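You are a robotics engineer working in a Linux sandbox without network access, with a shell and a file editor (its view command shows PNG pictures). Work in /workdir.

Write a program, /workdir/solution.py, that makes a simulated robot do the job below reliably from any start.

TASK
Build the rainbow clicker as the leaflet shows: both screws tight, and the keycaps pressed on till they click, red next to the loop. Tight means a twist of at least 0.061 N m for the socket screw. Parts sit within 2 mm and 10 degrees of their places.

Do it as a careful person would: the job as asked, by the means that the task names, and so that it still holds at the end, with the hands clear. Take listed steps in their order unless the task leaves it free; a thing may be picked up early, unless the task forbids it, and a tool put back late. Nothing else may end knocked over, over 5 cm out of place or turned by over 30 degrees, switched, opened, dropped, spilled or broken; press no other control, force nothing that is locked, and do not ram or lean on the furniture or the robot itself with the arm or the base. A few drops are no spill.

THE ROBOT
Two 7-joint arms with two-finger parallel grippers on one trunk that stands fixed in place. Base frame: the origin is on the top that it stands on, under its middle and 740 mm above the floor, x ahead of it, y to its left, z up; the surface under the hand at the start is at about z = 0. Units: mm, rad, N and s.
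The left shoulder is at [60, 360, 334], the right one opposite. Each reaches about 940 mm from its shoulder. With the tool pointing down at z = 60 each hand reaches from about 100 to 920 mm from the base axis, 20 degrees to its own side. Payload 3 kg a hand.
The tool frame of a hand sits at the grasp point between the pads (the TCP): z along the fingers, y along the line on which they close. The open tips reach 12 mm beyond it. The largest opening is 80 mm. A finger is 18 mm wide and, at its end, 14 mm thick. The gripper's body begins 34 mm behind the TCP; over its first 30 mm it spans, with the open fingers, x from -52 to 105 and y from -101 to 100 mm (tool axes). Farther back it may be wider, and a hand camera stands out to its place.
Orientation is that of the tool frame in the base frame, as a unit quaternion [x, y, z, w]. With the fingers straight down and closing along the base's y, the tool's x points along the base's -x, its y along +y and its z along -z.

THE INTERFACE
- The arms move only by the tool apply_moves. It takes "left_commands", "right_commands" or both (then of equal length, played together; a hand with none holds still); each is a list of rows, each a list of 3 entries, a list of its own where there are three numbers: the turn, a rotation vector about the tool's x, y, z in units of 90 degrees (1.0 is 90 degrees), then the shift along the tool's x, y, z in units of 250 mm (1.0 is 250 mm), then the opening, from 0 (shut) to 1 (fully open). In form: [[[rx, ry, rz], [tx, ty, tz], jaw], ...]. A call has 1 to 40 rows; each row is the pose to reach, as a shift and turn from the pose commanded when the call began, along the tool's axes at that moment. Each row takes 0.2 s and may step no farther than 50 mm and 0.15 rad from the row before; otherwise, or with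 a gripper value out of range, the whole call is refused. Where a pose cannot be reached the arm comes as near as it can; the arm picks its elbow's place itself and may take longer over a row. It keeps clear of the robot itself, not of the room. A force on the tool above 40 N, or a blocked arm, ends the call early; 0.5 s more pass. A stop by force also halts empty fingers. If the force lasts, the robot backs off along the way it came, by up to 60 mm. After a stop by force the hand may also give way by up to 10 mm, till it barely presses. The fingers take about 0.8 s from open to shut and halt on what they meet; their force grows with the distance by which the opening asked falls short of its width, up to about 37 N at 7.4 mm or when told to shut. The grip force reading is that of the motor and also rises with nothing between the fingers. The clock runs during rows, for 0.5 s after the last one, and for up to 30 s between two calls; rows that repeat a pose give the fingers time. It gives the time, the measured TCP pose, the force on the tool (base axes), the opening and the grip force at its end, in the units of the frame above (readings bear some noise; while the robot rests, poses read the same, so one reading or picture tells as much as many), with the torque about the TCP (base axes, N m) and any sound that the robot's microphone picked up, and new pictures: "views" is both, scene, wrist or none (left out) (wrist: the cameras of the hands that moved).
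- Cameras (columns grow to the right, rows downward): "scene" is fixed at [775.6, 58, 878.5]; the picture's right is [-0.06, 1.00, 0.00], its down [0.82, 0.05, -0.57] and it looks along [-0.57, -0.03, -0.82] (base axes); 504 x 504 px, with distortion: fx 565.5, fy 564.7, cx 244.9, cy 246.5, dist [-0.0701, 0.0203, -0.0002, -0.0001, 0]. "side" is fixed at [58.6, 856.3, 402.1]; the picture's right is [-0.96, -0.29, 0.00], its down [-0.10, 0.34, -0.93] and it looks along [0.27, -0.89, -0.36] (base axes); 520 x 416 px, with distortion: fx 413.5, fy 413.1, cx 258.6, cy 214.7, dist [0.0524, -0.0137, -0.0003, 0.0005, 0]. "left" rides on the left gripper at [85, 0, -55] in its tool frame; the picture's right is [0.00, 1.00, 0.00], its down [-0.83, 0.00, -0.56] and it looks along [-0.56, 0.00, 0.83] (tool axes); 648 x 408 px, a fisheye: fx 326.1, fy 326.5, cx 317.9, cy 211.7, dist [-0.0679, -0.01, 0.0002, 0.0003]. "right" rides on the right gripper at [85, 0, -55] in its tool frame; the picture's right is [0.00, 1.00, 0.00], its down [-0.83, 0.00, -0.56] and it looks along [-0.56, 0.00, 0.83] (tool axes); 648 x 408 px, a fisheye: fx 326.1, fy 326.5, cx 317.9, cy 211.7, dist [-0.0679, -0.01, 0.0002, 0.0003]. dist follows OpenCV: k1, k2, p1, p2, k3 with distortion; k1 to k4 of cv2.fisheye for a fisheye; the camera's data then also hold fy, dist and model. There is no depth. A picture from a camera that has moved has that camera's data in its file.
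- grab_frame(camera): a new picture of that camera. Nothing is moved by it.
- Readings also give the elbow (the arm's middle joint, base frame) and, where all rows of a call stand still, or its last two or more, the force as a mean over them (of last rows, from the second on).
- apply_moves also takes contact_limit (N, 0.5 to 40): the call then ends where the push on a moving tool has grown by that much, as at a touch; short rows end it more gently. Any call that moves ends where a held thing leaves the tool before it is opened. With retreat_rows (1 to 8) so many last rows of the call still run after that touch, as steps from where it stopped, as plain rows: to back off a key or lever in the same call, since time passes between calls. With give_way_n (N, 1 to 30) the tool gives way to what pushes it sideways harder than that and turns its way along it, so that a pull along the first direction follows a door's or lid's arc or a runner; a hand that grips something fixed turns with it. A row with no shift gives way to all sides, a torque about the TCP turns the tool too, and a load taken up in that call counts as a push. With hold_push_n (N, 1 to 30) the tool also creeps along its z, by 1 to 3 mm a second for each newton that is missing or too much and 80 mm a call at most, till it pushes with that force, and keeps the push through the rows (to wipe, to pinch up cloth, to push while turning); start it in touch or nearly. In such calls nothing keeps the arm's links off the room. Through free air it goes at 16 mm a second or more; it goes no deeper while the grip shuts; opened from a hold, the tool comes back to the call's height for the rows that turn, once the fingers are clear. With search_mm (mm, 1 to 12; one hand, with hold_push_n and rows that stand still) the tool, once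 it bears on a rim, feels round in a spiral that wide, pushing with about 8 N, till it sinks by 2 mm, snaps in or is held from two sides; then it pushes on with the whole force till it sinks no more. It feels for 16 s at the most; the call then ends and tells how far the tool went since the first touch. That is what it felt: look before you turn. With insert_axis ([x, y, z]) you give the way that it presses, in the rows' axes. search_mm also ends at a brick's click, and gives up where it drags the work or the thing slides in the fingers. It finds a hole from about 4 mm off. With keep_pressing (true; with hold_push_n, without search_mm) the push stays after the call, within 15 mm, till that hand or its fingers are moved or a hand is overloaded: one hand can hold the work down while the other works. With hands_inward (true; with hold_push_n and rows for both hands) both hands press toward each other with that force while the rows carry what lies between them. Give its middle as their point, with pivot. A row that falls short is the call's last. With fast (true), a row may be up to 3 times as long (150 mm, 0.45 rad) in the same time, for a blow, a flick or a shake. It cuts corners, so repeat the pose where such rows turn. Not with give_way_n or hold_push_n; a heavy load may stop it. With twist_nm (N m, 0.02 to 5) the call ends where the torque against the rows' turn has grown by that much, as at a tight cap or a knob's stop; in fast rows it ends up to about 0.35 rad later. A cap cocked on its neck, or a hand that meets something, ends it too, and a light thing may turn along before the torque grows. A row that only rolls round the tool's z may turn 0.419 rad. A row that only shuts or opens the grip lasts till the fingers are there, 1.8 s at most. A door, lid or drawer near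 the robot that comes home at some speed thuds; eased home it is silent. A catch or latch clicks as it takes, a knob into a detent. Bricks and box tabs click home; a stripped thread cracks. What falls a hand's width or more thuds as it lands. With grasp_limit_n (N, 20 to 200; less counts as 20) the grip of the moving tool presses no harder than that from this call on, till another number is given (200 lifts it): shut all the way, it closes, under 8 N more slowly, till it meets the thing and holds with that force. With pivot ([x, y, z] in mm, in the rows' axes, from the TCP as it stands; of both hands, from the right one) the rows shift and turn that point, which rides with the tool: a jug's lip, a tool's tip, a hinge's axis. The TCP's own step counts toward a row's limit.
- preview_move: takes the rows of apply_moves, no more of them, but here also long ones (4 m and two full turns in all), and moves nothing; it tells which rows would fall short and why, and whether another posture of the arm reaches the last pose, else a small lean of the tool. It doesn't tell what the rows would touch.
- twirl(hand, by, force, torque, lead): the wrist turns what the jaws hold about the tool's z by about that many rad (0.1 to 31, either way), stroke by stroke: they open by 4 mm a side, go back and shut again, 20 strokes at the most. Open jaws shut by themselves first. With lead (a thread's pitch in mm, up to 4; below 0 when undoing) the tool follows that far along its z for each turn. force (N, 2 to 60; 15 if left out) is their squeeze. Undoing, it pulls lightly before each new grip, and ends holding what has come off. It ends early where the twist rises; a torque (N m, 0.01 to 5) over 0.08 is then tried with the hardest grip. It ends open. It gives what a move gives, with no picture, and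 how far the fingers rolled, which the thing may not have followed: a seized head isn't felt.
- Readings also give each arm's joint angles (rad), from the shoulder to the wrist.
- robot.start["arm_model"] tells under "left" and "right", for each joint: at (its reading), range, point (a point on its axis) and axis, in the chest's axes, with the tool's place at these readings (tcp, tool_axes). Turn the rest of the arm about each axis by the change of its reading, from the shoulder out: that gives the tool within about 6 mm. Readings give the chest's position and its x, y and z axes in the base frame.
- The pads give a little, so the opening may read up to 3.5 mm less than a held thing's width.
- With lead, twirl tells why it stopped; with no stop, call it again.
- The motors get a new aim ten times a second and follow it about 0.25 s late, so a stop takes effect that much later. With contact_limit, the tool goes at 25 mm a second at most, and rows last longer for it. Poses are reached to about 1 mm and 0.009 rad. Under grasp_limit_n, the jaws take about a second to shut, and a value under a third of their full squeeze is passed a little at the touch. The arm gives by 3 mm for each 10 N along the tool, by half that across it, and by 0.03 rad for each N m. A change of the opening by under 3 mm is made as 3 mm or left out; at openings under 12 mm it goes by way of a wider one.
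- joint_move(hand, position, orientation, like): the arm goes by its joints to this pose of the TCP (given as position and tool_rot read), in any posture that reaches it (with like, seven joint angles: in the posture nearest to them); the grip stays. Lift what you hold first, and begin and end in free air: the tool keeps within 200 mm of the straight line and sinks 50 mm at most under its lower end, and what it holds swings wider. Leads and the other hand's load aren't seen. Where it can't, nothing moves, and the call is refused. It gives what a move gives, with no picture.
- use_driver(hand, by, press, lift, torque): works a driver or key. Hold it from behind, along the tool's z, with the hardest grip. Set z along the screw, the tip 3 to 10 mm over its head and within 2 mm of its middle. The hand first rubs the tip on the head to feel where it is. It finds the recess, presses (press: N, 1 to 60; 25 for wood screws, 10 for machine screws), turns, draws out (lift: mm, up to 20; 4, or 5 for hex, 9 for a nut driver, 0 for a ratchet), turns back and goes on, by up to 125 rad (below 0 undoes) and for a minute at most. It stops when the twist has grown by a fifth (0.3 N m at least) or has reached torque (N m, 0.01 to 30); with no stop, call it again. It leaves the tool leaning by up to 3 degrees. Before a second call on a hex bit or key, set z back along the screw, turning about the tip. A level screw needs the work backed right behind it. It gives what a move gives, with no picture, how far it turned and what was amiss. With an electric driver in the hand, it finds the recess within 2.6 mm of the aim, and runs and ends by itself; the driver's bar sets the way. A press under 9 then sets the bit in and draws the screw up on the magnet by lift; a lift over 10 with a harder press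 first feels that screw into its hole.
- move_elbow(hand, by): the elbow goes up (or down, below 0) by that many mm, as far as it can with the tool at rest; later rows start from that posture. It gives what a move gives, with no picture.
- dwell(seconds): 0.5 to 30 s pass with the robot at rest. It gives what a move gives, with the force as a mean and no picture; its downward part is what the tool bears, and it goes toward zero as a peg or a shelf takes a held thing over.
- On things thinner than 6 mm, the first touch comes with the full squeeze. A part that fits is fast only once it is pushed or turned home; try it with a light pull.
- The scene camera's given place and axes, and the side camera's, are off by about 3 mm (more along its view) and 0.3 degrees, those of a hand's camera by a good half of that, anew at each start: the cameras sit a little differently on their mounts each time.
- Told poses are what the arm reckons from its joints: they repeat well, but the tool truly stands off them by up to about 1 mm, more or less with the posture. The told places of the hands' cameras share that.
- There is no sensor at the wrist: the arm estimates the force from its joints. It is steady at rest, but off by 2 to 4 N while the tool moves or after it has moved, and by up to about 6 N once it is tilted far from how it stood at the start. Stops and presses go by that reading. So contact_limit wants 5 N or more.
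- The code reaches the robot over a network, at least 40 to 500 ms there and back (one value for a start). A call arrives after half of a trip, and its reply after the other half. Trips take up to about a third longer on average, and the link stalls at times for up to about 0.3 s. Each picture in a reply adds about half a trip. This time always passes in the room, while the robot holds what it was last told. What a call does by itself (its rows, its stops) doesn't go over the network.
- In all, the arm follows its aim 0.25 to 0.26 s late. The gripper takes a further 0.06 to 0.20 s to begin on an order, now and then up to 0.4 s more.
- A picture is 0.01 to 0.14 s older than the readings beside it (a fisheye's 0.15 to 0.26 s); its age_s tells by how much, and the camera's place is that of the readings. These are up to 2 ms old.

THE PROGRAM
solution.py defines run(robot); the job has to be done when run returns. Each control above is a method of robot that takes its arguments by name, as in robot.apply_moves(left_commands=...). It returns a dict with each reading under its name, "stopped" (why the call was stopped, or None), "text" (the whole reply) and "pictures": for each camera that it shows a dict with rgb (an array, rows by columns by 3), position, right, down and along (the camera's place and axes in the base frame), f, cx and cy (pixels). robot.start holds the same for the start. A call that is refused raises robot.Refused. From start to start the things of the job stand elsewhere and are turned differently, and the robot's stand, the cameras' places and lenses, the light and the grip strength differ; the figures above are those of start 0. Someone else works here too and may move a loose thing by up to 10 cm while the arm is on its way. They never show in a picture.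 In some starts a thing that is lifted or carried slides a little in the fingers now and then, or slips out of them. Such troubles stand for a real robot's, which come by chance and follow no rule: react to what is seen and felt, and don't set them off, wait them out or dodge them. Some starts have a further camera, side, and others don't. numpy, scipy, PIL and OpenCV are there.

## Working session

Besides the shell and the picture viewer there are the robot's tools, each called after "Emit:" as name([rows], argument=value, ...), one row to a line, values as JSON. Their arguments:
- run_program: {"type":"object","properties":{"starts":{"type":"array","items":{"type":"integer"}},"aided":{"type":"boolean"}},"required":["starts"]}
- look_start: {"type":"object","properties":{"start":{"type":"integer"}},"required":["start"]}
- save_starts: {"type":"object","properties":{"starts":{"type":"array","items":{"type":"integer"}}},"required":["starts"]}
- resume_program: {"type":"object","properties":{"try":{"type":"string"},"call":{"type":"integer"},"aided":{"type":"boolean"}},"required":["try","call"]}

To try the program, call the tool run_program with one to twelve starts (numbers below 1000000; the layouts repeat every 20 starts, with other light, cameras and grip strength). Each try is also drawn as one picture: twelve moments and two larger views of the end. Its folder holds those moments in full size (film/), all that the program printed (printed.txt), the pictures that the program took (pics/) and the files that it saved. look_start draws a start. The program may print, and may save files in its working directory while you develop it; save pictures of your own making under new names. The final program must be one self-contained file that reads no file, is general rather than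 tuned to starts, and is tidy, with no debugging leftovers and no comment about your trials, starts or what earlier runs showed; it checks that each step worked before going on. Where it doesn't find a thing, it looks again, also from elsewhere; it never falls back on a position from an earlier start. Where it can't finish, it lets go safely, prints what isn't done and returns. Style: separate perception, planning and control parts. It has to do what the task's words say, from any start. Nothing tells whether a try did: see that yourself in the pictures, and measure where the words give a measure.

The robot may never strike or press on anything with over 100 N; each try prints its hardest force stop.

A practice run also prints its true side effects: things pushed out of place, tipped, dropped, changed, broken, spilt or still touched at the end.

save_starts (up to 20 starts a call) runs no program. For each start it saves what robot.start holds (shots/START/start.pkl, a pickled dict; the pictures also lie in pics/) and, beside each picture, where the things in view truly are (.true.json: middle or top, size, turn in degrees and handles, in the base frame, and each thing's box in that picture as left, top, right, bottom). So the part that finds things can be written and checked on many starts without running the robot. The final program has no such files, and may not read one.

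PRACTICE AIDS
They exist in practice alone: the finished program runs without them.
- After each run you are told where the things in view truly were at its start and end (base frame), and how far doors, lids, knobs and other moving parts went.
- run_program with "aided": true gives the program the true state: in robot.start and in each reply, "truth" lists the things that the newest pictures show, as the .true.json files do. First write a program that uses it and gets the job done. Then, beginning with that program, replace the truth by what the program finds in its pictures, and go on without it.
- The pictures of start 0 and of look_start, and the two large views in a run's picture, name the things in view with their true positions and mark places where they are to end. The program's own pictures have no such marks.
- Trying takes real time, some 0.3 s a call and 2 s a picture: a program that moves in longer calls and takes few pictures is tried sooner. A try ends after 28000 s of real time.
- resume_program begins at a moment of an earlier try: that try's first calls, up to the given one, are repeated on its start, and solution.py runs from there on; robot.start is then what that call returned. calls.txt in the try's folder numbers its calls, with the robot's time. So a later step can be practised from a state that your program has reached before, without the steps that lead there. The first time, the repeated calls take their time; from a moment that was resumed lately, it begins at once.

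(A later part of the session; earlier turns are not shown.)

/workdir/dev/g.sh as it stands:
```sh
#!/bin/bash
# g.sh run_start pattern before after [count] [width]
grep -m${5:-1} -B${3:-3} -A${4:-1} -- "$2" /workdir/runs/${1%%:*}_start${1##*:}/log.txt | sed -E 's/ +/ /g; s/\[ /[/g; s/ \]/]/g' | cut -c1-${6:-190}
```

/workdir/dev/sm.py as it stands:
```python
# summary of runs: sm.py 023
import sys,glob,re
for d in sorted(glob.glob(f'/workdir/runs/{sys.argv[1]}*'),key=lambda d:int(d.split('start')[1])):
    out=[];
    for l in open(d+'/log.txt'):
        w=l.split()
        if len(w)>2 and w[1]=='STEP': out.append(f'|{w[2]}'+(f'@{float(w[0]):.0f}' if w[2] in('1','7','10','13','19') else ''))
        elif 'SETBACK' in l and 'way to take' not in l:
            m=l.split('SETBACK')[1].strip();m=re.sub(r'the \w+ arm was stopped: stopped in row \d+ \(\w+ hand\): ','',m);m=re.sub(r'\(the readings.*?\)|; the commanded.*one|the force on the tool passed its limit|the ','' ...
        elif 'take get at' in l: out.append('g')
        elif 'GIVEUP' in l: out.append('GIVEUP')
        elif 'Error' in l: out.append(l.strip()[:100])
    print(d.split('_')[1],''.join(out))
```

Emit:
run_program(starts=[240,241,244,245,247,249,250,251,252,254,256,258], aided=true)

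```text
start 240: the program ran to its end; ended at 2028 s after 1189 calls; force stops 0; side effects: none; picture: runs/057_start240/film.png
truly, at the start (base frame, mm): key switch middle [167.0, 190.0, 5.0], turned 40.0 degrees; key switch middle [200.0, 234.0, 15.0], turned 102.0 degrees; key switch middle [284.0, 280.0, 15.0], turned -49.0 degrees; key switch middle [480.0, -1.0, 7.0], turned -30.0 degrees; key switch middle [438.0, 57.0, 15.0], turned -90.0 degrees; key switch middle [205.0, 395.0, 7.0], turned 9.0 degrees; top plate middle [362.0, 36.0, 18.0], turned -85.0 degrees; keycap middle [354.0, -166.0, 12.0], turned -75.0 degrees; keycap middle [164.0, -239.0, 4.0], turned 135.0 degrees; keycap middle [382.0, -122.0, 12.0], turned 134.0 degrees; keycap middle [310.0, -105.0, 12.0], turned 29.0 degrees; keycap middle [358.0, -210.0, 12.0], turned -68.0 degrees; keycap middle [224.0, -199.0, 9.0], turned -34.0 degrees; socket screw middle [378.0, 210.0, 9.0], turned -95.0 degrees; socket screw middle [403.0, 140.0, 9.0], turned -94.0 degrees; hex screwdriver middle [427.0, -194.0, 58.0], turned -85.0 degrees
truly, at the end (base frame, mm): key switch middle [278.0, -36.0, 26.0], turned 95.0 degrees; key switch middle [274.0, 16.0, 26.0], turned 95.0 degrees; key switch middle [267.0, 94.0, 26.0], turned 5.0 degrees; key switch middle [272.0, 42.0, 26.0], turned -85.0 degrees; key switch middle [269.0, 68.0, 26.0], turned -175.0 degrees; key switch middle [276.0, -10.0, 26.0], turned -85.0 degrees; top plate middle [273.0, 29.0, 26.0], turned -85.0 degrees; keycap middle [267.0, 94.0, 39.0], turned -85.0 degrees; keycap middle [269.0, 68.0, 39.0], turned 95.0 degrees; keycap middle [272.0, 42.0, 39.0], turned 94.0 degrees; keycap middle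 [274.0, 16.0, 39.0], turned 5.0 degrees; keycap middle [276.0, -10.0, 39.0], turned 5.0 degrees; keycap middle [278.0, -36.0, 39.0], turned -85.0 degrees; socket screw middle [281.0, -65.0, 25.0], turned -167.0 degrees; socket screw middle [265.0, 123.0, 25.0], turned -111.0 degrees; yellow t-shirt middle [419.0, 479.0, 29.0], its own corners (two of the hem, then the upper outer ends) [[434.0, 415.0, -1.0], [426.0, 463.0, -1.0], [518.0, 523.0, -1.0], [354.0, 420.0, -1.0]], the middle of its top edge [428.0, 560.0, -1.0], 19% lying open
The clicker is built.

start 241: the program ran to its end; ended at 2388 s after 1104 calls; force stops 0; side effects: clicker blue is still touched; picture: runs/057_start241/film.png
truly, at the start (base frame, mm): key switch middle [174.0, 74.0, 7.0], turned -131.0 degrees; key switch middle [125.0, 240.0, 7.0], turned -46.0 degrees; key switch middle [285.0, 281.0, 4.0], turned -85.0 degrees; key switch middle [405.0, -86.0, 15.0], turned -108.0 degrees; key switch middle [312.0, 118.0, 15.0], turned -81.0 degrees; key switch middle [240.0, 215.0, 15.0], turned 101.0 degrees; top plate middle [338.0, -17.0, 17.0], turned -93.0 degrees; keycap middle [302.0, -215.0, 12.0], turned -83.0 degrees; keycap middle [155.0, -286.0, 4.0], turned 3.0 degrees; keycap middle [305.0, -170.0, 12.0], turned -90.0 degrees; keycap middle [76.0, -53.0, 4.0], turned -117.0 degrees; keycap middle [300.0, -260.0, 12.0], turned -76.0 degrees; keycap middle [257.0, -236.0, 12.0], turned 173.0 degrees; socket screw middle [402.0, 126.0, 9.0], turned -102.0 degrees; socket screw middle [380.0, 95.0, 9.0], turned -68.0 degrees; folded yellow t-shirt middle [431.0, -464.0, 37.0], turned -92.0 degrees
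truly, at the end (base frame, mm): key switch middle [248.0, -25.0, 26.0], turned 177.0 degrees; key switch middle [245.0, -77.0, 26.0], turned -3.0 degrees; key switch middle [246.0, -51.0, 26.0], turned -3.0 degrees; key switch middle [252.0, 53.0, 26.0], turned 177.0 degrees; key switch middle [251.0, 27.0, 26.0], turned -93.0 degrees; key switch middle [249.0, 1.0, 26.0], turned 177.0 degrees; top plate middle [249.0, -12.0, 26.0], turned -93.0 degrees; keycap middle [252.0, 53.0, 38.0], turned -93.0 degrees; keycap middle [251.0, 27.0, 38.0], turned -4.0 degrees; keycap middle [249.0, 1.0, 38.0], turned 176.0 degrees; keycap middle [248.0, -25.0, 38.0], turned -94.0 degrees; keycap middle [301.0, -260.0, 44.0], turned -76.0 degrees; keycap middle [257.0, -235.0, 12.0], turned 173.0 degrees; socket screw middle [243.0, -106.0, 25.0], turned -73.0 degrees; socket screw middle [254.0, 82.0, 25.0], turned -79.0 degrees; hex screwdriver middle [371.0, -253.0, 58.0], turned -93.0 degrees
GIVEUP 17
GIVEUP 18
GIVEUP 19
CRASH SystemExit()

start 244: the program ran to its end; ended at 2077 s after 1437 calls; force stops 0; side effects: none; picture: runs/057_start244/film.png
truly, at the start (base frame, mm): key switch middle [240.0, 237.0, 8.0], turned 133.0 degrees; key switch middle [193.0, 62.0, 8.0], turned 33.0 degrees; key switch middle [349.0, 229.0, 8.0], turned -126.0 degrees; key switch middle [428.0, -57.0, 16.0], turned 13.0 degrees; key switch middle [455.0, 152.0, 16.0], turned -108.0 degrees; key switch middle [239.0, 312.0, 8.0], turned 173.0 degrees; top plate middle [350.0, -61.0, 18.0], turned -96.0 degrees; keycap middle [305.0, -258.0, 13.0], turned -86.0 degrees; keycap middle [93.0, -168.0, 5.0], turned -97.0 degrees; keycap middle [310.0,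 -213.0, 13.0], turned -93.0 degrees; keycap middle [255.0, -207.0, 13.0], turned -114.0 degrees; keycap middle [304.0, -336.0, 9.0], turned 168.0 degrees; keycap middle [211.0, -255.0, 13.0], turned 148.0 degrees; socket screw middle [422.0, 143.0, 9.0], turned -160.0 degrees; socket screw middle [436.0, 27.0, 9.0], turned -94.0 degrees; hex screwdriver middle [371.0, -300.0, 59.0], turned -96.0 degrees
truly, at the end (base frame, mm): key switch middle [258.0, -13.0, 27.0], turned 84.0 degrees; key switch middle [253.0, -65.0, 27.0], turned 84.0 degrees; key switch middle [261.0, 13.0, 27.0], turned -96.0 degrees; key switch middle [256.0, -39.0, 27.0], turned 84.0 degrees; key switch middle [247.0, -117.0, 27.0], turned -96.0 degrees; key switch middle [250.0, -91.0, 27.0], turned -96.0 degrees; top plate middle [254.0, -52.0, 26.0], turned -96.0 degrees; keycap middle [261.0, 13.0, 39.0], turned -97.0 degrees; keycap middle [258.0, -13.0, 39.0], turned -96.0 degrees; keycap middle [256.0, -39.0, 39.0], turned -7.0 degrees; keycap middle [253.0, -65.0, 39.0], turned 174.0 degrees; keycap middle [250.0, -91.0, 39.0], turned 84.0 degrees; keycap middle [247.0, -117.0, 39.0], turned -7.0 degrees; socket screw middle [264.0, 42.0, 26.0], turned -147.0 degrees; socket screw middle [244.0, -145.0, 26.0], turned -34.0 degrees; folded yellow t-shirt middle [421.0, -513.0, 37.0], turned -95.0 degrees
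The clicker is built.

start 245: the program ran to its end; ended at 1642 s after 1045 calls; force stops 0; side effects: none; picture: runs/057_start245/film.png
truly, at the start (base frame, mm): key switch middle [278.0, 343.0, 4.0], turned 19.0 degrees; key switch middle [302.0, 405.0, 7.0], turned 63.0 degrees; key switch middle [101.0, 191.0, 7.0], turned -158.0 degrees; key switch middle [498.0, 228.0, 3.0], turned 136.0 degrees; key switch middle [417.0, 96.0, 15.0], turned 159.0 degrees; key switch middle [175.0, 202.0, 7.0], turned -62.0 degrees; top plate middle [362.0, 41.0, 17.0], turned -97.0 degrees; keycap middle [314.0, -155.0, 12.0], turned -87.0 degrees; keycap middle [226.0, -238.0, 4.0], turned -97.0 degrees; keycap middle [319.0, -110.0, 12.0], turned -94.0 degrees; keycap middle [283.0, -94.0, 12.0], turned 165.0 degrees; keycap middle [298.0, -242.0, 4.0], turned 131.0 degrees; keycap middle [174.0, -195.0, 8.0], turned -119.0 degrees; socket screw middle [401.0, 227.0, 8.0], turned -27.0 degrees; socket screw middle [418.0, 168.0, 8.0], turned -129.0 degrees; clicker leaflet middle [582.0, -71.0, 130.0], turned -94.0 degrees
truly, at the end (base frame, mm): key switch middle [270.0, 12.0, 26.0], turned 84.0 degrees; key switch middle [273.0, 38.0, 26.0], turned -6.0 degrees; key switch middle [276.0, 64.0, 26.0], turned 174.0 degrees; key switch middle [267.0, -13.0, 26.0], turned -6.0 degrees; key switch middle [281.0, 116.0, 26.0], turned 84.0 degrees; key switch middle [278.0, 90.0, 26.0], turned -96.0 degrees; top plate middle [274.0, 51.0, 25.0], turned -96.0 degrees; keycap middle [281.0, 116.0, 38.0], turned -96.0 degrees; keycap middle [278.0, 90.0, 38.0], turned -96.0 degrees; keycap middle [276.0, 64.0, 38.0], turned 174.0 degrees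; keycap middle [273.0, 38.0, 38.0], turned -96.0 degrees; keycap middle [270.0, 12.0, 38.0], turned 84.0 degrees; keycap middle [267.0, -13.0, 38.0], turned -6.0 degrees; socket screw middle [284.0, 145.0, 25.0], turned -59.0 degrees; socket screw middle [264.0, -42.0, 25.0], turned -166.0 degrees; folded yellow t-shirt middle [427.0, -411.0, 36.0], turned -95.0 degrees
The clicker is built.

start 247: the program ran to its end; ended at 2005 s after 1167 calls; force stops 0; side effects: none; picture: runs/057_start247/film.png
truly, at the start (base frame, mm): key switch middle [241.0, 243.0, 13.0], turned -72.0 degrees; key switch middle [288.0, 385.0, 5.0], turned 133.0 degrees; key switch middle [179.0, 222.0, 2.0], turned -111.0 degrees; key switch middle [461.0, 65.0, 2.0], turned -15.0 degrees; key switch middle [455.0, 25.0, 2.0], turned 46.0 degrees; key switch middle [248.0, 374.0, 5.0], turned -175.0 degrees; top plate middle [339.0, 28.0, 16.0], turned -94.0 degrees; keycap middle [290.0, -170.0, 10.0], turned -85.0 degrees; keycap middle [239.0, -241.0, 8.0], turned -9.0 degrees; keycap middle [303.0, -125.0, 10.0], turned -91.0 degrees; keycap middle [180.0, -144.0, 10.0], turned 52.0 degrees; keycap middle [284.0, -245.0, 8.0], turned -49.0 degrees; keycap middle [244.0, -166.0, 10.0], turned -105.0 degrees; socket screw middle [415.0, 251.0, 7.0], turned -149.0 degrees; socket screw middle [349.0, 209.0, 7.0], turned -92.0 degrees; clicker leaflet middle [584.0, 101.0, 128.0], turned -92.0 degrees
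truly, at the end (base frame, mm): key switch middle [255.0, 100.0, 24.0], turned -4.0 degrees; key switch middle [251.0, 48.0, 24.0], turned 176.0 degrees; key switch middle [253.0, 74.0, 24.0], turned -94.0 degrees; key switch middle [250.0, 22.0, 24.0], turned 86.0 degrees; key switch middle [248.0, -4.0, 24.0], turned -94.0 degrees; key switch middle [245.0, -30.0, 24.0], turned -94.0 degrees; top plate middle [251.0, 35.0, 24.0], turned -94.0 degrees; keycap middle [255.0, 100.0, 37.0], turned 176.0 degrees; keycap middle [253.0, 74.0, 37.0], turned -94.0 degrees; keycap middle [251.0, 48.0, 37.0], turned 175.0 degrees; keycap middle [250.0, 22.0, 37.0], turned 86.0 degrees; keycap middle [248.0, -4.0, 37.0], turned 176.0 degrees; keycap middle [245.0, -30.0, 37.0], turned 177.0 degrees; socket screw middle [243.0, -59.0, 24.0], turned 151.0 degrees; socket screw middle [258.0, 129.0, 24.0], turned -157.0 degrees; folded yellow t-shirt middle [421.0, -422.0, 35.0], turned -93.0 degrees
The clicker is built.

start 249: the program ran to its end; ended at 1651 s after 963 calls; force stops 0; side effects: none; picture: runs/057_start249/film.png
truly, at the start (base frame, mm): key switch middle [210.0, 134.0, 10.0], turned 1.0 degrees; key switch middle [148.0, 272.0, 2.0], turned -83.0 degrees; key switch middle [252.0, 196.0, 10.0], turned -45.0 degrees; key switch middle [454.0, 217.0, 2.0], turned 3.0 degrees; key switch middle [417.0, 48.0, 10.0], turned 102.0 degrees; key switch middle [219.0, 187.0, 10.0], turned 101.0 degrees; top plate middle [343.0, 21.0, 12.0], turned -91.0 degrees; keycap middle [316.0, -179.0, 7.0], turned -81.0 degrees; keycap middle [237.0, -266.0, -1.0], turned -54.0 degrees; keycap middle [316.0, -134.0, 7.0], turned -88.0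 degrees; keycap middle [229.0, -137.0, 7.0], turned 156.0 degrees; keycap middle [306.0, -242.0, 7.0], turned -141.0 degrees; keycap middle [172.0, -152.0, -1.0], turned -25.0 degrees; socket screw middle [360.0, 211.0, 3.0], turned 105.0 degrees; socket screw middle [420.0, 171.0, 3.0], turned 136.0 degrees; clicker leaflet middle [597.0, 7.0, 125.0], turned -87.0 degrees
truly, at the end (base frame, mm): key switch middle [254.0, 10.0, 21.0], turned 89.0 degrees; key switch middle [253.0, -42.0, 21.0], turned -91.0 degrees; key switch middle [255.0, 62.0, 21.0], turned -1.0 degrees; key switch middle [253.0, -16.0, 21.0], turned -91.0 degrees; key switch middle [255.0, 88.0, 21.0], turned 179.0 degrees; key switch middle [254.0, 36.0, 21.0], turned 179.0 degrees; top plate middle [254.0, 23.0, 20.0], turned -91.0 degrees; keycap middle [255.0, 88.0, 33.0], turned -92.0 degrees; keycap middle [255.0, 62.0, 33.0], turned -2.0 degrees; keycap middle [254.0, 36.0, 33.0], turned 178.0 degrees; keycap middle [254.0, 10.0, 33.0], turned 89.0 degrees; keycap middle [253.0, -16.0, 33.0], turned 89.0 degrees; keycap middle [253.0, -42.0, 33.0], turned -92.0 degrees; socket screw middle [256.0, 117.0, 20.0], turned -57.0 degrees; socket screw middle [252.0, -71.0, 20.0], turned 165.0 degrees; yellow t-shirt middle [448.0, 457.0, 25.0], its own corners (two of the hem, then the upper outer ends) [[453.0, 391.0, -7.0], [449.0, 440.0, -7.0], [548.0, 489.0, -7.0], [374.0, 404.0, -7.0]], the middle of its top edge [462.0, 535.0, -6.0], 19% lying open
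The clicker is built.

start 250: the program ran to its end; ended at 1644 s after 1064 calls; force stops 0; side effects: none; picture: runs/057_start250/film.png
truly, at the start (base frame, mm): key switch middle [166.0, 164.0, 7.0], turned 50.0 degrees; key switch middle [169.0, 309.0, 5.0], turned -73.0 degrees; key switch middle [196.0, 362.0, 5.0], turned -121.0 degrees; key switch middle [438.0, 31.0, 5.0], turned 154.0 degrees; key switch middle [433.0, 114.0, 5.0], turned 127.0 degrees; key switch middle [149.0, 259.0, 1.0], turned -135.0 degrees; top plate middle [336.0, 38.0, 15.0], turned -86.0 degrees; keycap middle [324.0, -164.0, 10.0], turned -76.0 degrees; keycap middle [248.0, -230.0, 10.0], turned -76.0 degrees; keycap middle [321.0, -119.0, 10.0], turned -83.0 degrees; keycap middle [222.0, -152.0, 10.0], turned -74.0 degrees; keycap middle [336.0, -238.0, 8.0], turned -160.0 degrees; keycap middle [132.0, -121.0, 2.0], turned -162.0 degrees; socket screw middle [327.0, 257.0, 6.0], turned 167.0 degrees; socket screw middle [423.0, 177.0, 2.0], turned 10.0 degrees; clicker leaflet middle [563.0, 112.0, 128.0], turned -88.0 degrees
truly, at the end (base frame, mm): key switch middle [240.0, 96.0, 24.0], turned -86.0 degrees; key switch middle [245.0, 18.0, 24.0], turned 94.0 degrees; key switch middle [242.0, 70.0, 24.0], turned -86.0 degrees; key switch middle [247.0, -8.0, 24.0], turned -176.0 degrees; key switch middle [243.0, 44.0, 24.0], turned -86.0 degrees; key switch middle [248.0, -34.0, 24.0], turned 94.0 degrees; top plate middle [244.0, 31.0, 23.0], turned -86.0 degrees; keycap middle [240.0, 96.0, 36.0], turned -86.0 degrees; keycap middle [242.0, 70.0, 36.0], turned 4.0 degrees; keycap middle [243.0, 44.0, 36.0], turned -177.0 degrees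; keycap middle [245.0, 18.0, 36.0], turned -176.0 degrees; keycap middle [247.0, -8.0, 36.0], turned 94.0 degrees; keycap middle [248.0, -34.0, 36.0], turned -177.0 degrees; socket screw middle [250.0, -63.0, 23.0], turned -32.0 degrees; yellow t-shirt middle [405.0, 480.0, 28.0], its own corners (two of the hem, then the upper outer ends) [[416.0, 416.0, -4.0], [408.0, 463.0, -4.0], [502.0, 521.0, -4.0], [336.0, 422.0, -4.0]], the middle of its top edge [412.0, 560.0, -3.0], 19% lying open; folded yellow t-shirt middle [482.0, -395.0, 34.0], turned -85.0 degrees
The clicker is built.

start 251: the program ran to its end; ended at 1747 s after 1126 calls; force stops 1, the hardest at 40 N; side effects: none; picture: runs/057_start251/film.png
truly, at the start (base frame, mm): key switch middle [203.0, 77.0, 8.0], turned -90.0 degrees; key switch middle [200.0, 130.0, 8.0], turned -153.0 degrees; key switch middle [210.0, 253.0, 8.0], turned 37.0 degrees; key switch middle [465.0, 33.0, 0.0], turned -27.0 degrees; key switch middle [390.0, 64.0, 8.0], turned 36.0 degrees; key switch middle [269.0, 286.0, 0.0], turned -149.0 degrees; top plate middle [352.0, 6.0, 10.0], turned -84.0 degrees; keycap middle [348.0, -196.0, 5.0], turned -74.0 degrees; keycap middle [233.0, -293.0, 0.0], turned -158.0 degrees; keycap middle [363.0, -139.0, 5.0], turned -36.0 degrees; keycap middle [197.0, -128.0, -3.0], turned -4.0 degrees; keycap middle [375.0, -273.0, 1.0], turned 98.0 degrees; keycap middle [307.0, -259.0, 5.0], turned 157.0 degrees; socket screw middle [396.0, 234.0, 2.0], turned -107.0 degrees; socket screw middle [447.0, 163.0, -6.0], turned -66.0 degrees; hex screwdriver middle [421.0, -223.0, 51.0], turned -84.0 degrees
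truly, at the end (base frame, mm): key switch middle [258.0, 36.0, 19.0], turned -84.0 degrees; key switch middle [261.0, 10.0, 19.0], turned -84.0 degrees; key switch middle [264.0, -16.0, 19.0], turned -174.0 degrees; key switch middle [269.0, -68.0, 19.0], turned -84.0 degrees; key switch middle [256.0, 62.0, 19.0], turned -84.0 degrees; key switch middle [267.0, -42.0, 19.0], turned -84.0 degrees; top plate middle [263.0, -3.0, 19.0], turned -84.0 degrees; keycap middle [256.0, 62.0, 31.0], turned 6.0 degrees; keycap middle [258.0, 36.0, 31.0], turned -83.0 degrees; keycap middle [261.0, 10.0, 31.0], turned -84.0 degrees; keycap middle [264.0, -16.0, 31.0], turned -84.0 degrees; keycap middle [267.0, -42.0, 31.0], turned -174.0 degrees; keycap middle [269.0, -68.0, 31.0], turned 96.0 degrees; socket screw middle [252.0, 91.0, 18.0], turned -119.0 degrees; socket screw middle [272.0, -96.0, 18.0], turned -135.0 degrees; yellow t-shirt middle [404.0, 451.0, 24.0], its own corners (two of the hem, then the upper outer ends) [[418.0, 386.0, -8.0], [408.0, 434.0, -8.0], [500.0, 495.0, -9.0], [338.0, 389.0, -9.0]], the middle of its top edge [409.0, 530.0, -8.0], 19% lying open
The clicker is built.

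start 252: the program ran to its end; ended at 1690 s after 1233 calls; force stops 0; side effects: none; picture: runs/057_start252/film.png
truly, at the start (base frame, mm): key switch middle [240.0, 358.0, 17.0], turned -2.0 degrees; key switch middle [182.0, 366.0, 17.0], turned -105.0 degrees; key switch middle [150.0, 413.0, 17.0], turned 152.0 degrees; key switch middle [405.0, 286.0, 9.0], turned 9.0 degrees; key switch middle [318.0, 16.0, 17.0], turned 34.0 degrees; key switch middle [254.0, 458.0, 9.0], turned -143.0 degrees; top plate middle [300.0, 151.0, 20.0], turned -88.0 degrees; keycap middle [282.0, -50.0, 14.0], turned -78.0 degrees; keycap middle [212.0, -110.0, 14.0], turned 163.0 degrees; keycap middle [280.0, -5.0, 14.0], turned -85.0 degrees; keycap middle [157.0, -30.0, 14.0], turned -6.0 degrees; keycap middle [292.0, -104.0, 14.0], turned -22.0 degrees; keycap middle [141.0, -113.0, 6.0], turned 33.0 degrees; socket screw middle [405.0, 337.0, 3.0], turned 148.0 degrees; socket screw middle [353.0, 243.0, 11.0], turned -41.0 degrees; clicker leaflet middle [545.0, 227.0, 133.0], turned -86.0 degrees
truly, at the end (base frame, mm): key switch middle [250.0, 134.0, 28.0], turned -1.0 degrees; key switch middle [251.0, 160.0, 28.0], turned 179.0 degrees; key switch middle [249.0, 82.0, 28.0], turned 178.0 degrees; key switch middle [252.0, 212.0, 28.0], turned 89.0 degrees; key switch middle [252.0, 186.0, 28.0], turned -2.0 degrees; key switch middle [250.0, 108.0, 28.0], turned -91.0 degrees; top plate middle [251.0, 147.0, 28.0], turned -91.0 degrees; keycap middle [252.0, 212.0, 41.0], turned 179.0 degrees; keycap middle [252.0, 186.0, 41.0], turned 178.0 degrees; keycap middle [251.0, 160.0, 41.0], turned 179.0 degrees; keycap middle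 [250.0, 134.0, 41.0], turned -91.0 degrees; keycap middle [250.0, 108.0, 41.0], turned -91.0 degrees; keycap middle [249.0, 82.0, 41.0], turned 88.0 degrees; socket screw middle [253.0, 241.0, 28.0], turned -71.0 degrees; socket screw middle [248.0, 53.0, 28.0], turned -79.0 degrees; yellow t-shirt middle [386.0, 591.0, 33.0], its own corners (two of the hem, then the upper outer ends) [[394.0, 526.0, 1.0], [388.0, 574.0, 1.0], [484.0, 628.0, 1.0], [314.0, 534.0, 1.0]], the middle of its top edge [396.0, 670.0, 2.0], 19% lying open
The clicker is built.

start 254: the program ran to its end; ended at 1842 s after 974 calls; force stops 0; side effects: none; picture: runs/057_start254/film.png
truly, at the start (base frame, mm): key switch middle [123.0, 144.0, 0.0], turned -127.0 degrees; key switch middle [181.0, 210.0, 8.0], turned 112.0 degrees; key switch middle [174.0, 260.0, 8.0], turned -117.0 degrees; key switch middle [382.0, 139.0, 8.0], turned 177.0 degrees; key switch middle [428.0, 190.0, 0.0], turned 170.0 degrees; key switch middle [160.0, 159.0, 0.0], turned -3.0 degrees; top plate middle [329.0, 32.0, 11.0], turned -87.0 degrees; keycap middle [314.0, -169.0, 5.0], turned -77.0 degrees; keycap middle [258.0, -246.0, 4.0], turned -32.0 degrees; keycap middle [312.0, -124.0, 5.0], turned -84.0 degrees; keycap middle [175.0, -124.0, 2.0], turned -161.0 degrees; keycap middle [316.0, -214.0, 5.0], turned -70.0 degrees; keycap middle [259.0, -172.0, 5.0], turned -98.0 degrees; socket screw middle [329.0, 206.0, 2.0], turned -61.0 degrees; socket screw middle [433.0, 130.0, -6.0], turned -178.0 degrees; clicker leaflet middle [576.0, -25.0, 123.0], turned -87.0 degrees
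truly, at the end (base frame, mm): key switch middle [237.0, 41.0, 19.0], turned -178.0 degrees; key switch middle [239.0, -11.0, 19.0], turned 92.0 degrees; key switch middle [240.0, -37.0, 19.0], turned -87.0 degrees; key switch middle [235.0, 93.0, 19.0], turned 2.0 degrees; key switch middle [238.0, 15.0, 19.0], turned 92.0 degrees; key switch middle [236.0, 67.0, 19.0], turned -88.0 degrees; top plate middle [238.0, 28.0, 19.0], turned -88.0 degrees; keycap middle [235.0, 93.0, 32.0], turned -88.0 degrees; keycap middle [236.0, 67.0, 32.0], turned -88.0 degrees; keycap middle [237.0, 41.0, 32.0], turned -178.0 degrees; keycap middle [238.0, 15.0, 32.0], turned -88.0 degrees; keycap middle [239.0, -11.0, 32.0], turned 2.0 degrees; keycap middle [240.0, -37.0, 32.0], turned -178.0 degrees; socket screw middle [234.0, 121.0, 19.0], turned -86.0 degrees; socket screw middle [242.0, -66.0, 19.0], turned -95.0 degrees; yellow t-shirt middle [406.0, 473.0, 24.0], its own corners (two of the hem, then the upper outer ends) [[416.0, 408.0, -8.0], [409.0, 456.0, -8.0], [504.0, 512.0, -8.0], [336.0, 415.0, -8.0]], the middle of its top edge [415.0, 552.0, -8.0], 19% lying open
The clicker is built.

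start 256: the program ran to its end; ended at 1852 s after 1071 calls; force stops 0; side effects: none; picture: runs/057_start256/film.png
truly, at the start (base frame, mm): key switch middle [224.0, 315.0, 12.0], turned -134.0 degrees; key switch middle [308.0, 365.0, 4.0], turned 163.0 degrees; key switch middle [169.0, 320.0, 1.0], turned -23.0 degrees; key switch middle [424.0, 28.0, 12.0], turned -125.0 degrees; key switch middle [485.0, 145.0, 4.0], turned -25.0 degrees; key switch middle [296.0, 194.0, 12.0], turned 135.0 degrees; top plate middle [346.0, 48.0, 14.0], turned -89.0 degrees; keycap middle [323.0, -153.0, 9.0], turned -79.0 degrees; keycap middle [230.0, -209.0, 9.0], turned 171.0 degrees; keycap middle [322.0, -108.0, 9.0], turned -86.0 degrees; keycap middle [203.0, -138.0, 9.0], turned -165.0 degrees; keycap middle [334.0, -193.0, 9.0], turned -153.0 degrees; keycap middle [268.0, -153.0, 9.0], turned -100.0 degrees; socket screw middle [381.0, 271.0, 6.0], turned -59.0 degrees; socket screw middle [357.0, 226.0, 6.0], turned -106.0 degrees; hex screwdriver middle [393.0, -187.0, 55.0], turned -89.0 degrees
truly, at the end (base frame, mm): key switch middle [251.0, 85.0, 40.0], turned -179.0 degrees; key switch middle [252.0, 33.0, 37.0], turned -179.0 degrees; key switch middle [252.0, 7.0, 36.0], turned -90.0 degrees; key switch middle [252.0, 59.0, 38.0], turned -90.0 degrees; key switch middle [252.0, -19.0, 34.0], turned -90.0 degrees; key switch middle [251.0, 111.0, 41.0], turned -179.0 degrees; top plate middle [252.0, 46.0, 37.0], turned -90.0 degrees; keycap middle [318.0, -136.0, 15.0], turned -125.0 degrees; keycap middle [263.0, -204.0, 22.0], turned -42.0 degrees; keycap middle [317.0, -60.0, 15.0], turned 91.0 degrees; keycap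 middle [186.0, -120.0, 1.0], turned -172.0 degrees; keycap middle [310.0, -161.0, 15.0], turned -119.0 degrees; keycap middle [262.0, -147.0, 18.0], turned -113.0 degrees; socket screw middle [274.0, -48.0, 14.0], turned 22.0 degrees; socket screw middle [251.0, 140.0, 47.0], turned 4.0 degrees; clicker case middle [251.0, 55.0, 26.0], turned -90.0 degrees
GIVEUP 10
GIVEUP 11
GIVEUP 12
CRASH SystemExit()

start 258: the program ran to its end; ended at 2038 s after 1313 calls; force stops 0; side effects: none; picture: runs/057_start258/film.png
truly, at the start (base frame, mm): key switch middle [245.0, 196.0, 5.0], turned -68.0 degrees; key switch middle [-5.0, 74.0, 5.0], turned -16.0 degrees; key switch middle [124.0, 54.0, 13.0], turned -67.0 degrees; key switch middle [342.0, 13.0, 13.0], turned 62.0 degrees; key switch middle [371.0, -189.0, 13.0], turned 135.0 degrees; key switch middle [91.0, 219.0, 5.0], turned 56.0 degrees; top plate middle [290.0, -109.0, 15.0], turned -83.0 degrees; keycap middle [288.0, -310.0, 10.0], turned -73.0 degrees; keycap middle [180.0, -358.0, 10.0], turned -57.0 degrees; keycap middle [283.0, -265.0, 10.0], turned -80.0 degrees; keycap middle [154.0, -288.0, 7.0], turned -83.0 degrees; keycap middle [294.0, -355.0, 10.0], turned -66.0 degrees; keycap middle [234.0, -317.0, 10.0], turned -94.0 degrees; socket screw middle [350.0, 95.0, 6.0], turned -59.0 degrees; socket screw middle [276.0, 47.0, 6.0], turned -163.0 degrees; hex screwdriver middle [362.0, -337.0, 56.0], turned -83.0 degrees
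truly, at the end (base frame, mm): key switch middle [219.0, -77.0, 24.0], turned -83.0 degrees; key switch middle [232.0, -180.0, 24.0], turned 97.0 degrees; key switch middle [222.0, -103.0, 24.0], turned 7.0 degrees; key switch middle [216.0, -51.0, 24.0], turned 7.0 degrees; key switch middle [226.0, -129.0, 24.0], turned -173.0 degrees; key switch middle [229.0, -154.0, 24.0], turned 7.0 degrees; top plate middle [224.0, -116.0, 23.0], turned -83.0 degrees; keycap middle [216.0, -51.0, 36.0], turned -83.0 degrees; keycap middle [219.0, -77.0, 36.0], turned 7.0 degrees; keycap middle [222.0, -103.0, 36.0], turned 8.0 degrees; keycap middle [226.0, -129.0, 36.0], turned 7.0 degrees; keycap middle [229.0, -154.0, 36.0], turned 97.0 degrees; keycap middle [232.0, -180.0, 36.0], turned 7.0 degrees; socket screw middle [236.0, -209.0, 23.0], turned -49.0 degrees; socket screw middle [212.0, -23.0, 23.0], turned -90.0 degrees; folded yellow t-shirt middle [457.0, -534.0, 34.0], turned -82.0 degrees
The clicker is built.
```

```bash
cd /workdir && python dev/sm.py 057 | cut -c1-700; dev/g.sh 057:241 "STEP 17" 0 45 1 200 | cut -c1-200
```

```text
start240 |0|0|1@108|2|3|4|5|6g|7@537|8g|9g|10@842[key misses screw v90][screw does not turn v92]|11|12|13@1532|14[orange keycap has slid in fingers v114]|15|16|17|18g|19@2005|20
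start241 |0|0|1@98|2|3|4|5gg[arm was blocked (arm near robot's body) v43]g[found no way to park v49][right arm cannot get out of way v49]|6g|7@706|8g|9g|10@977|11|12|13@1336|14g|15|16g|17[found no way to bring blue keycap to its place v141][found no way to lay blue keycap down v141]+++++GIVEUP+++|18[found no way to lay blue keycap down v141]++++++GIVEUP+++|19@2167[found no way to lay blue keycap down v141]++++++GIVEUP
start244 |0|0|1@95|2|3|4|5|6|7@407|8g|9|10@597[screwdriver has slid in fingers v80]|11|12[screwdriver does not go in v93]++g+|13@1554|14|15|16|17g|18[case is not where it was v153]|19@2051|20
start245 |0|0|1@102|2|3|4|5g|6gg|7@604|8g|9g|10@883|11|12|13@1230|14|15|16|17g|18g|19@1619|20
start247 |0|0|1@110|2gggg|3|4gg|5ggg|6|7@907|8|9g|10@1097|11|12|13@1476|14g|15|16|17g|18|19@1978|20
start249 |0|0|1@113|2|3|4|5|6g|7@588|8g|9g|10@855|11|12|13@1237|14g|15|16|17g|18|19@1627|20
start250 |0|0|1@100g|2g|3g|4g|5g|6gg|7@677|8g|9|10@914|11|12|13@1257|14|15|16|17g|18|19@1580g[held thing left tool v149]|20
start251 |0|0|1@99|2|3|4[left arm was stopped: stopped (left hand): held thing left tool v35]|5gg|6g|7@757|8|9g|10@951|11|12|13@1284|14g|15|16|17g[missed blue keycap v159]g|18|19@1723|20
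start252 |0|0gg|1@353|2|3|4|5|6|7@699|8g|9g|10@957|11|12|13@1447|14|15|16|17|18|19@1678|20
start254 |0|0|1@125|2|3|4|5|6g|7@554|8|9g|10@802|11|12|13@1211|14g|15|16g|17|18|19@1811|20
start256 |0|0|1@104|2|3[held thing left tool v30]|4|5gg|6g|7@611|8|9g[case is not where it was v87][screw does not stand in its hole v92]g++|10@1106g[screwdriver does not go in v132][case is not where it was v137][cannot find case v142]++GIVEUP|11[cannot find case v158]++GIVEUP|12[cannot find case v173]++GIVEUP
start258 |0|0|1@201[switch has slid in fingers v32]|2g|3|4g|5g|6g|7@798|8|9g|10@1042|11|12|13@1438|14g|15|16g|17g|18g|19@2018|20
1583.4 STEP 17 fit_cap blue keycap real 1827
1596.6 take see the blue keycap right c2 [345. -215.18 51.57] y-90.0 t150.0 [-0.1 0.3 0.7 2.7 -0.9 0.8 -0.2] cpu0.5
1599.8 take see the blue keycap right c20 [204.07 -219.85 68.63] y-60.0 t120.0 [0.3 0.4 0.9 2.8 -1. 1.3 0.1] cpu0.4
1600.6 fit blue keycap [137, 138] [300.37 -259.58 5.93] y-166.9 t0.0 s0.86 True TRUE [-0.4 -0.4 -0.4] y-76.0 t0
1600.6 SETBACK found no way to take the blue keycap v138
1606.6 take see the purple keycap right c2 [303. -191.18 51.57] y-90.0 t150.0 [-0.1 0.3 0.8 2.7 -0.9 0.8 -0.1] cpu0.3
1608.9 take see the purple keycap right c20 [195. -153.26 68.63] y-90.0 t120.0 [0.3 0.6 0.8 2.5 -0.6 1.5 0.2] cpu0.3
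1609.6 fit purple keycap [139, 140] [257.63 -235.01 5.94] y173.2 t0.0 s0.81 True TRUE [-0.6 0. -0.4] y173.0 t0
1614.4 take take the blue keycap right c15 [300.37 -259.58 20.93] y-166.9 t180.0 [-0.1 0.2 0.2 3. -1.2 0. 1.1] cpu1.6
1615.1 pick v141 d [-0.29 0.07 -0.] [0. -0. 0.9] ag0.85 es0.89 TRUE [-0.7 -0.4 -0.4] y-76.0 t0
1622.2 grip 21.2 [1.7 1.6 0.3] 30.8
1623.4 SETBACK found no way to bring the blue keycap to its place v141
1625.8 grip 21.2 [0.5 0.3 -0.8] 31.4
1626.8 SETBACK found no way to lay the blue keycap down v141
1657.5 grip 21.2 [1.9 0.8 0.7] 30.9
1658.3 SETBACK found no way to lay the blue keycap down v141
1689.1 grip 21.2 [1.8 0.9 0.6] 31.3
1689.9 SETBACK found no way to lay the blue keycap down v141
1720.7 grip 21.2 [2. 0.9 0.5] 31.0
1721.5 SETBACK found no way to lay the blue keycap down v141
1752.3 grip 21.2 [2.1 0.9 0.6] 30.7
1753.1 SETBACK found no way to lay the blue keycap down v141
1783.8 grip 21.2 [1.9 1. 0.6] 31.3
1784.6 SETBACK found no way to lay the blue keycap down v141
1815.4 grip 21.2 [1.9 1.1 0.5] 31.3
1816.2 GIVEUP NoWay('found no way to lay the blue keycap down')
1817.0 grip 21.2 [1.9 1. 0.5] 31.0
1817.8 SETBACK found no way to lay the blue keycap down v141
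1848.6 grip 21.2 [2. 1.1 0.5] 30.4
1849.3 SETBACK found no way to lay the blue keycap down v141
1880.1 grip 21.2 [2. 1. 0.4] 30.7
1880.9 SETBACK found no way to lay the blue keycap down v141
1880.9 STEP 18 fit_cap purple keycap real 3686
1880.9 SETBACK found no way to lay the blue keycap down v141
1911.7 grip 21.2 [2. 1. 0.2] 30.8
1912.5 SETBACK found no way to lay the blue keycap down v141
1943.3 grip 21.2 [2. 0.9 0.2] 30.6
1944.1 SETBACK found no way to lay the blue keycap down v141
1974.9 grip 21.2 [2. 0.8 0.3] 31.3
1975.7 SETBACK found no way to lay the blue keycap down v141
2006.4 grip 21.2 [2. 0.9 0.3] 31.1
2007.2 SETBACK found no way to lay the blue keycap down v141
2038.0 grip 21.2 [2. 1. 0.4] 31.1
2038.8 SETBACK found no way to lay the blue keycap down v141
2069.6 grip 21.2 [1.9 1. 0.3] 31.0
2070.4 SETBACK found no way to lay the blue keycap down v141
```

```bash
cd /workdir && sed -n 300,500p src/4_planning.py; cat dev/off.py | head -40
```

```text
@lru_cache(maxsize=None)
def hand_outline(opening):
    """The outermost points of the fingers, the camera, the palm and the block behind it."""
    return np.vstack([box.points() for box in finger_boxes(BASE, opening)] + [
        lattice([109], [-12, 0, 12], [-69]), lattice([96], [-12, 0, 12], [-50]),
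        lattice([-11, 11], [-100, 100], [-38, -104]), lattice([-22, 22], np.linspace(-93, 93, 9), [-48, -104]),
        lattice([-52], [-18, 18], [-45, -100, -151])])


def from_base(points):
    """The level way from the axis of the nearer arm's base to some points."""
    return (points - np.where(points[..., 1:2] > 0, [65.7, 353.6, 0], [65.7, -353.6, 0])) * [1, 1, 0]


def base_gap(tool, opening=24):
    """How far a hand is from where the robot stops it short of an arm's base."""
    points = tool(hand_outline(round(opening)))
    radii = np.interp(points[:, 2], (22, 33, 146, 160, 200), (83, 97, 97, 88, 78))
    return (norm(from_base(points), axis=1) - radii).min()


def between(start, end, long_way=False, reach=45.0, twist=0.14):
    """Close poses from one tool pose up to another. The long way turns round the other way."""
    leans = [swing(-UP, pose.R[:, 2]) for pose in (start, end)]
    first, last = (turn(-lean) @ pose.R for lean, pose in zip(leans, (start, end)))
    yaw = Pose(R=last @ first.T).yaw
    yaw -= long_way * np.copysign(2 * np.pi, yaw)
    count = int(max(norm(end.p - start.p) / reach, (abs(yaw) + norm(leans[1] - leans[0])) / twist)) + 1
    return [Pose(start.p + (end.p - start.p) * share,
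                 turn(leans[0] + (leans[1] - leans[0]) * share) @ turn(UP * yaw * share) @ first)
            for share in np.arange(1, count + 1) / count]


def raised(pose, height):
    return pose.shifted(UP * max(0.0, height - pose.p[2]))


def inward(pose, way):
    """A pose moved toward the middle of the table, by that much at most."""
    shift = ([400, 0, 0] - pose.p) * [1, 1, 0]
    return pose.shifted(shift * min(1, way / (norm(shift) + 1e-9)))


def parking(hand):
    return Pose([380, 540 * SIDE[hand], 430], tool_axes(0))


@dataclass(eq=False)
class Option:
    """One way to do something: a hand goes to the first of the poses, then on through the others."""
    cost: float
    hand: str
    poses: list
    opening: float = None


@dataclass(eq=False)
class Route:
    """Legs of close poses, then postures that the arm goes to by its joints."""
    legs: list
    postures: tuple = ()


class Planner:
    """Finds ways for one arm through the world while the other is parked."""

    def __init__(self, chains, world):
        self.chains, self.world = chains, world
        self.parked, self.usual = {}, {hand: next(chain.postures(parking(hand))) for hand, chain in chains.items()}
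        for hand, chain in chains.items():
            centres, radii = chain.balls(self.usual[hand])
            self.parked[hand] = [Box(BASE, c, c, r) for c, r in zip(centres, [*radii[:-1], SHOULDER_ROOM])]
            self.parked[hand] += [Box(BASE, centres[-1], centres[-1] - UP * 180, 84),
                                  Box(parking(hand), (-52, -101, -110), (113, 101, 12), 10)]

    def room(self, hand, but=(), litter=0.0):
        """What is in a hand's way, with the floors raised by the height of `litter` that nobody has seen."""
        floors = [box.moved(Pose(UP * litter)) for box in self.world.floors]
        return Boxes(floors + self.world.obstacles(but) + self.parked[OTHER[hand]])

    def track(self, hand, poses, joints, room, leeway=0.0):
        """The joints along a run of close poses, if the arm's links get through it freely."""
        track = min(map(base_gap, poses)) > min(0, base_gap(poses[0])) - 1 and self.chains[hand].follow(poses, joints)
        if track and all(self.link_gap(hand, step, room) >= leeway for step in track):
            return track
        return None

    def link_gap(self, hand, joints, room):
        centres, radii = self.chains[hand].balls(joints)
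        return min(self.chains[hand].fold_gap(joints), *(room.distances(centres[:7]).min(1) - radii[:7]))

    @staticmethod
    def clears(poses, ends, body, room):
        """Whether a hand keeps its distance along some poses. Near the ends, as much as it has there will do."""
        ends = [(end.p, room.gap(body, end) - 0.5) for end in ends]
        return all(room.gap(body, pose, 10) >= min(10, *(gap + 0.1 * norm(pose.p - end) for end, gap in ends))
                   for pose in poses)

    @staticmethod
    def onward(poses):
        return [poses[0]] + [p for a, b in zip(poses, poses[1:]) for p in between(a, b, twist=0.3)]

    def postures(self, hand, poses):
        """The postures from which an arm can go through the poses."""
        if min(map(base_gap, poses)) < 1.5:
            return
        room = self.room(hand)
        for joints in self.chains[hand].postures(poses[0]):
            if self.track(hand, self.onward(poses), joints, room) is not None:
                yield joints

    def detours(self, hand, start, goal):
        """Corners of ways from the start to the goal, lowest first."""
        yield []
        lowest = max(start.p[2], goal.p[2])
        heights = [lowest + 1] + [h for h in (100, 160, 240, 340, 430) if h > lowest + 20]
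        for height in heights:
            yield [raised(start, height), raised(goal, height)]
        for height in [h for h in heights if h > 150]:
            ends = [raised(inward(pose, 100), height) for pose in (start, goal)]
            yield ends
            for axes in (goal.R, start.R, tool_axes(0)):
                yield [ends[0], Pose([400, 100 * SIDE[hand], height], axes), ends[1]]

    def trace(self, hand, stops, joints, body, room, long_way=False, posture=None):
        """The legs between some stops and the joints at the last, if the arm gets there freely and near a posture."""
        spans = [(a, b, long_way and index == max(0, len(stops) - 3))
                 for index, (a, b) in enumerate(zip(stops, stops[1:]))]
        path = stops[:1] + [pose for span in spans for pose in between(*span, twist=0.3)]
        track = self.track(hand, path, joints, room, min(0, self.link_gap(hand, joints, room)) - 3)
        if not track or (posture is not None and np.abs(track[-1] - posture)[3:].max() > 1.1):
            return None
        poses = (pose for span in spans for pose in between(*span, reach=15))
        if not self.clears(poses, (stops[0], stops[-1]), body, room):
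            return None
        return [between(*span) for span in spans], track[-1]

    def passable(self, hand, postures, body, room):
        """Whether an arm gets freely from each of some postures to the next by its joints."""
        steps = np.vstack([np.linspace(a, b, int(np.abs(b - a)[:6].max() / 0.06) + 8)
                           for a, b in zip(postures, postures[1:])])
        leeway = min(0, self.link_gap(hand, steps[0], room)) - 3
        poses = (self.chains[hand].forward(step)[0] for step in steps)
        return (self.clears(poses, [next(poses)], body, room)
                and all(self.link_gap(hand, step, room) > leeway for step in steps[::-2]))

    def routes(self, option, posture, start, joints, body):
        """Free routes to an option's first pose, from which the arm can go on through the others."""
        hand, goal = option.hand, option.poses[0]
        room = self.room(hand, litter=LITTER)
        for corners, long_way in itertools.product(self.detours(hand, start, goal), (False, True)):
            way = self.trace(hand, [start, *corners, goal], joints, body, room, long_way, posture)
            if way and self.track(hand, self.onward(option.poses), way[1], self.room(hand), -3):
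                yield Route(way[0])

    def unfolding(self, hand, joints, body, room, height):
        """Postures from a given one on that gain height and room, up to one with the hand at a height; or None."""
        chain, postures = self.chains[hand], [joints]

        def gain(posture):
            return (min(chain.height(posture), height) + 2 * min(chain.fold_gap(posture), 60)
                    - 20 * norm(posture - postures[-1]))

        least = min(0.01, chain.spare(joints))
        while chain.height(last := postures[-1]) < height - 30:
            steps = sorted((step for step in last + JOINT_STEPS if chain.spare(step) >= least), key=gain)[:-60:-1]
            postures.append(next((step for step in steps if self.passable(hand, [last, step], body, room)), None))
            if postures[-1] is None or len(postures) > 5:
                return None
        return postures

    def ascents(self, hand, pose, joints, body, room, air):
        """Routes up to a height. Where a straight lift falls short, the arm unfolds for the rest."""
        tops = [raised(inward(pose, way), air) for way in (0, 160)]
        lifts = [pose.shifted(UP * rise) for rise in (100, 60, 25)] + [pose @ Pose(-UP * 80), pose]
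        for corner in tops + lifts:
            way = self.trace(hand, [pose, corner], joints, body, room)
            for height in (air, 1.4 * air) if way else ():
                postures = self.unfolding(hand, way[1], body, room, height)
                if postures:
                    yield Route(way[0], postures)

    def changes(self, option, posture, start, joints, body):
        """Routes that rise into the air and come down in the posture for the option's first pose; with a load, low.

        Near the shoulder the wrist has no room to turn over, so these also lead by way of the parking place.
        """
        hand = option.hand
        room, loaded = self.room(hand, litter=LITTER), any(part.held for part in self.world.parts)
        for air in [LOW_AIR] * loaded + [OPEN_AIR]:
            detours = [[]] + [[self.usual[hand]]] * (air == OPEN_AIR)
            falls = list(itertools.islice(self.ascents(hand, option.poses[0], posture, body, room, air), 4))
            for rise in self.ascents(hand, start, joints, body, room, air) if falls else ():
                for detour, fall in itertools.product(detours, falls):
                    if self.passable(hand, [rise.postures[-1], *detour, fall.postures[-1]], body, room):
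                        yield Route(rise.legs, rise.postures[1:] + detour + fall.postures[::-1])
                        break


exec(open('/workdir/dev/dv.py').read())
sys.path.insert(0,'/workdir/dev')
from census import census
def chains(s=0):
    st=pickle.load(open(f'/workdir/shots/{s}/start.pkl','rb'))
    chest=Pose(st["chest position"],turn(turn_vector(np.transpose(st["chest axes"]))))
    return {h:Chain(st["arm_model"][h],chest) for h in HANDS}
KINDS={k.name:k for k in [SWITCH,SCREW,TOP_PLATE,DRIVER]+CAPS}
def dec(x):
    if isinstance(x,tuple) and x[0]=='K': return KINDS[x[1]]
    if isinstance(x,tuple) and x[0]=='O': o=object.__new__(globals()[x[1]]); vars(o).update({k:dec(v) for k,v in x[2].items()}); return o
    return [dec(v) for v in x] if isinstance(x,list) else x
def P(p): return f"{p.p.round()} y{p.yaw/DEG:.0f} t{p.tilt/DEG:.0f}" if p else None
def synth(s):
    T=census()[s];by=lambda n:[t for t in T if n in t['name']]
    d=by('top plate')[0];kit=Pose([*d['centre'][:2],d['centre'][2]+3],leaning(d['yaw']*DEG))@Pose(-PLATE_REST);tb=kit.p[2]-8
    L=by('leaflet');lf=Pose([*kit([0,270,0])[:2],tb],leaning(0,LEAFLET_LEAN))
    if L:
        R=leaning(wrap(L[0]['yaw']*DEG,np.pi/2),LEAFLET_LEAN);lf=Pose(np.array(L[0]['centre'])-R[:,2]*152,R)
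    cl=[Box(Pose([*t['centre'][:2],0]),(-90,-90,tb),(90,90,70),3) for t in by('shirt')][:2]
    w=World(kit,lf,cl);w.parts=[Part(TOP_PLATE,kit@Pose(PLATE_REST),measured=True,flat=True),Part(DRIVER,w.holder,measured=True,flat=True)]
    for nm,ks in(('key switch',[SWITCH]*6),('socket screw',[SCREW]*2),('keycap',CAPS)):
        for t,k in zip(by(nm),ks):
            c=np.array(t['centre']);mid=UP*(k.corners[:,2].max()/2);best=[]
            for h in np.arange(0,360,90 if t['tilt'] in(0,80,100,123,92) else 15):
                R=leaning((t['yaw']+h)*DEG,t['tilt']*DEG,-h*DEG);p=Pose(c-R@mid,R)
                best.append((min(0,Boxes(w.floors+w.fixtures).gap(Boxes(k.boxes(BASE)),p)+1.5),-h,p))
            p=max(best,key=lambda b:b[:2])[2];flat=min(abs(t['tilt']-r) for r in k.rests)<2
            if flat: p=k.standing(p,w.floor(c))
            w.parts.append(Part(k,p,1,True,flat))
    return w,Handling(Planner(chains(s),w))
def world(d,n):
    t=ld(d,n).d['t'];S=max((pickle.load(open(f,'rb')) for f in glob.glob(d+'/s*.pkl')),key=lambda s:(s['t']<=t)*s['t']);w=dec(S['world'])
    w.first_kit=w.kit;w.move_kit(w.kit);b=w.scenery[-1];w.sheet=Box(b.pose,-b.half,b.half,-4);w.cloths=w.scenery[:-1];return w
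```

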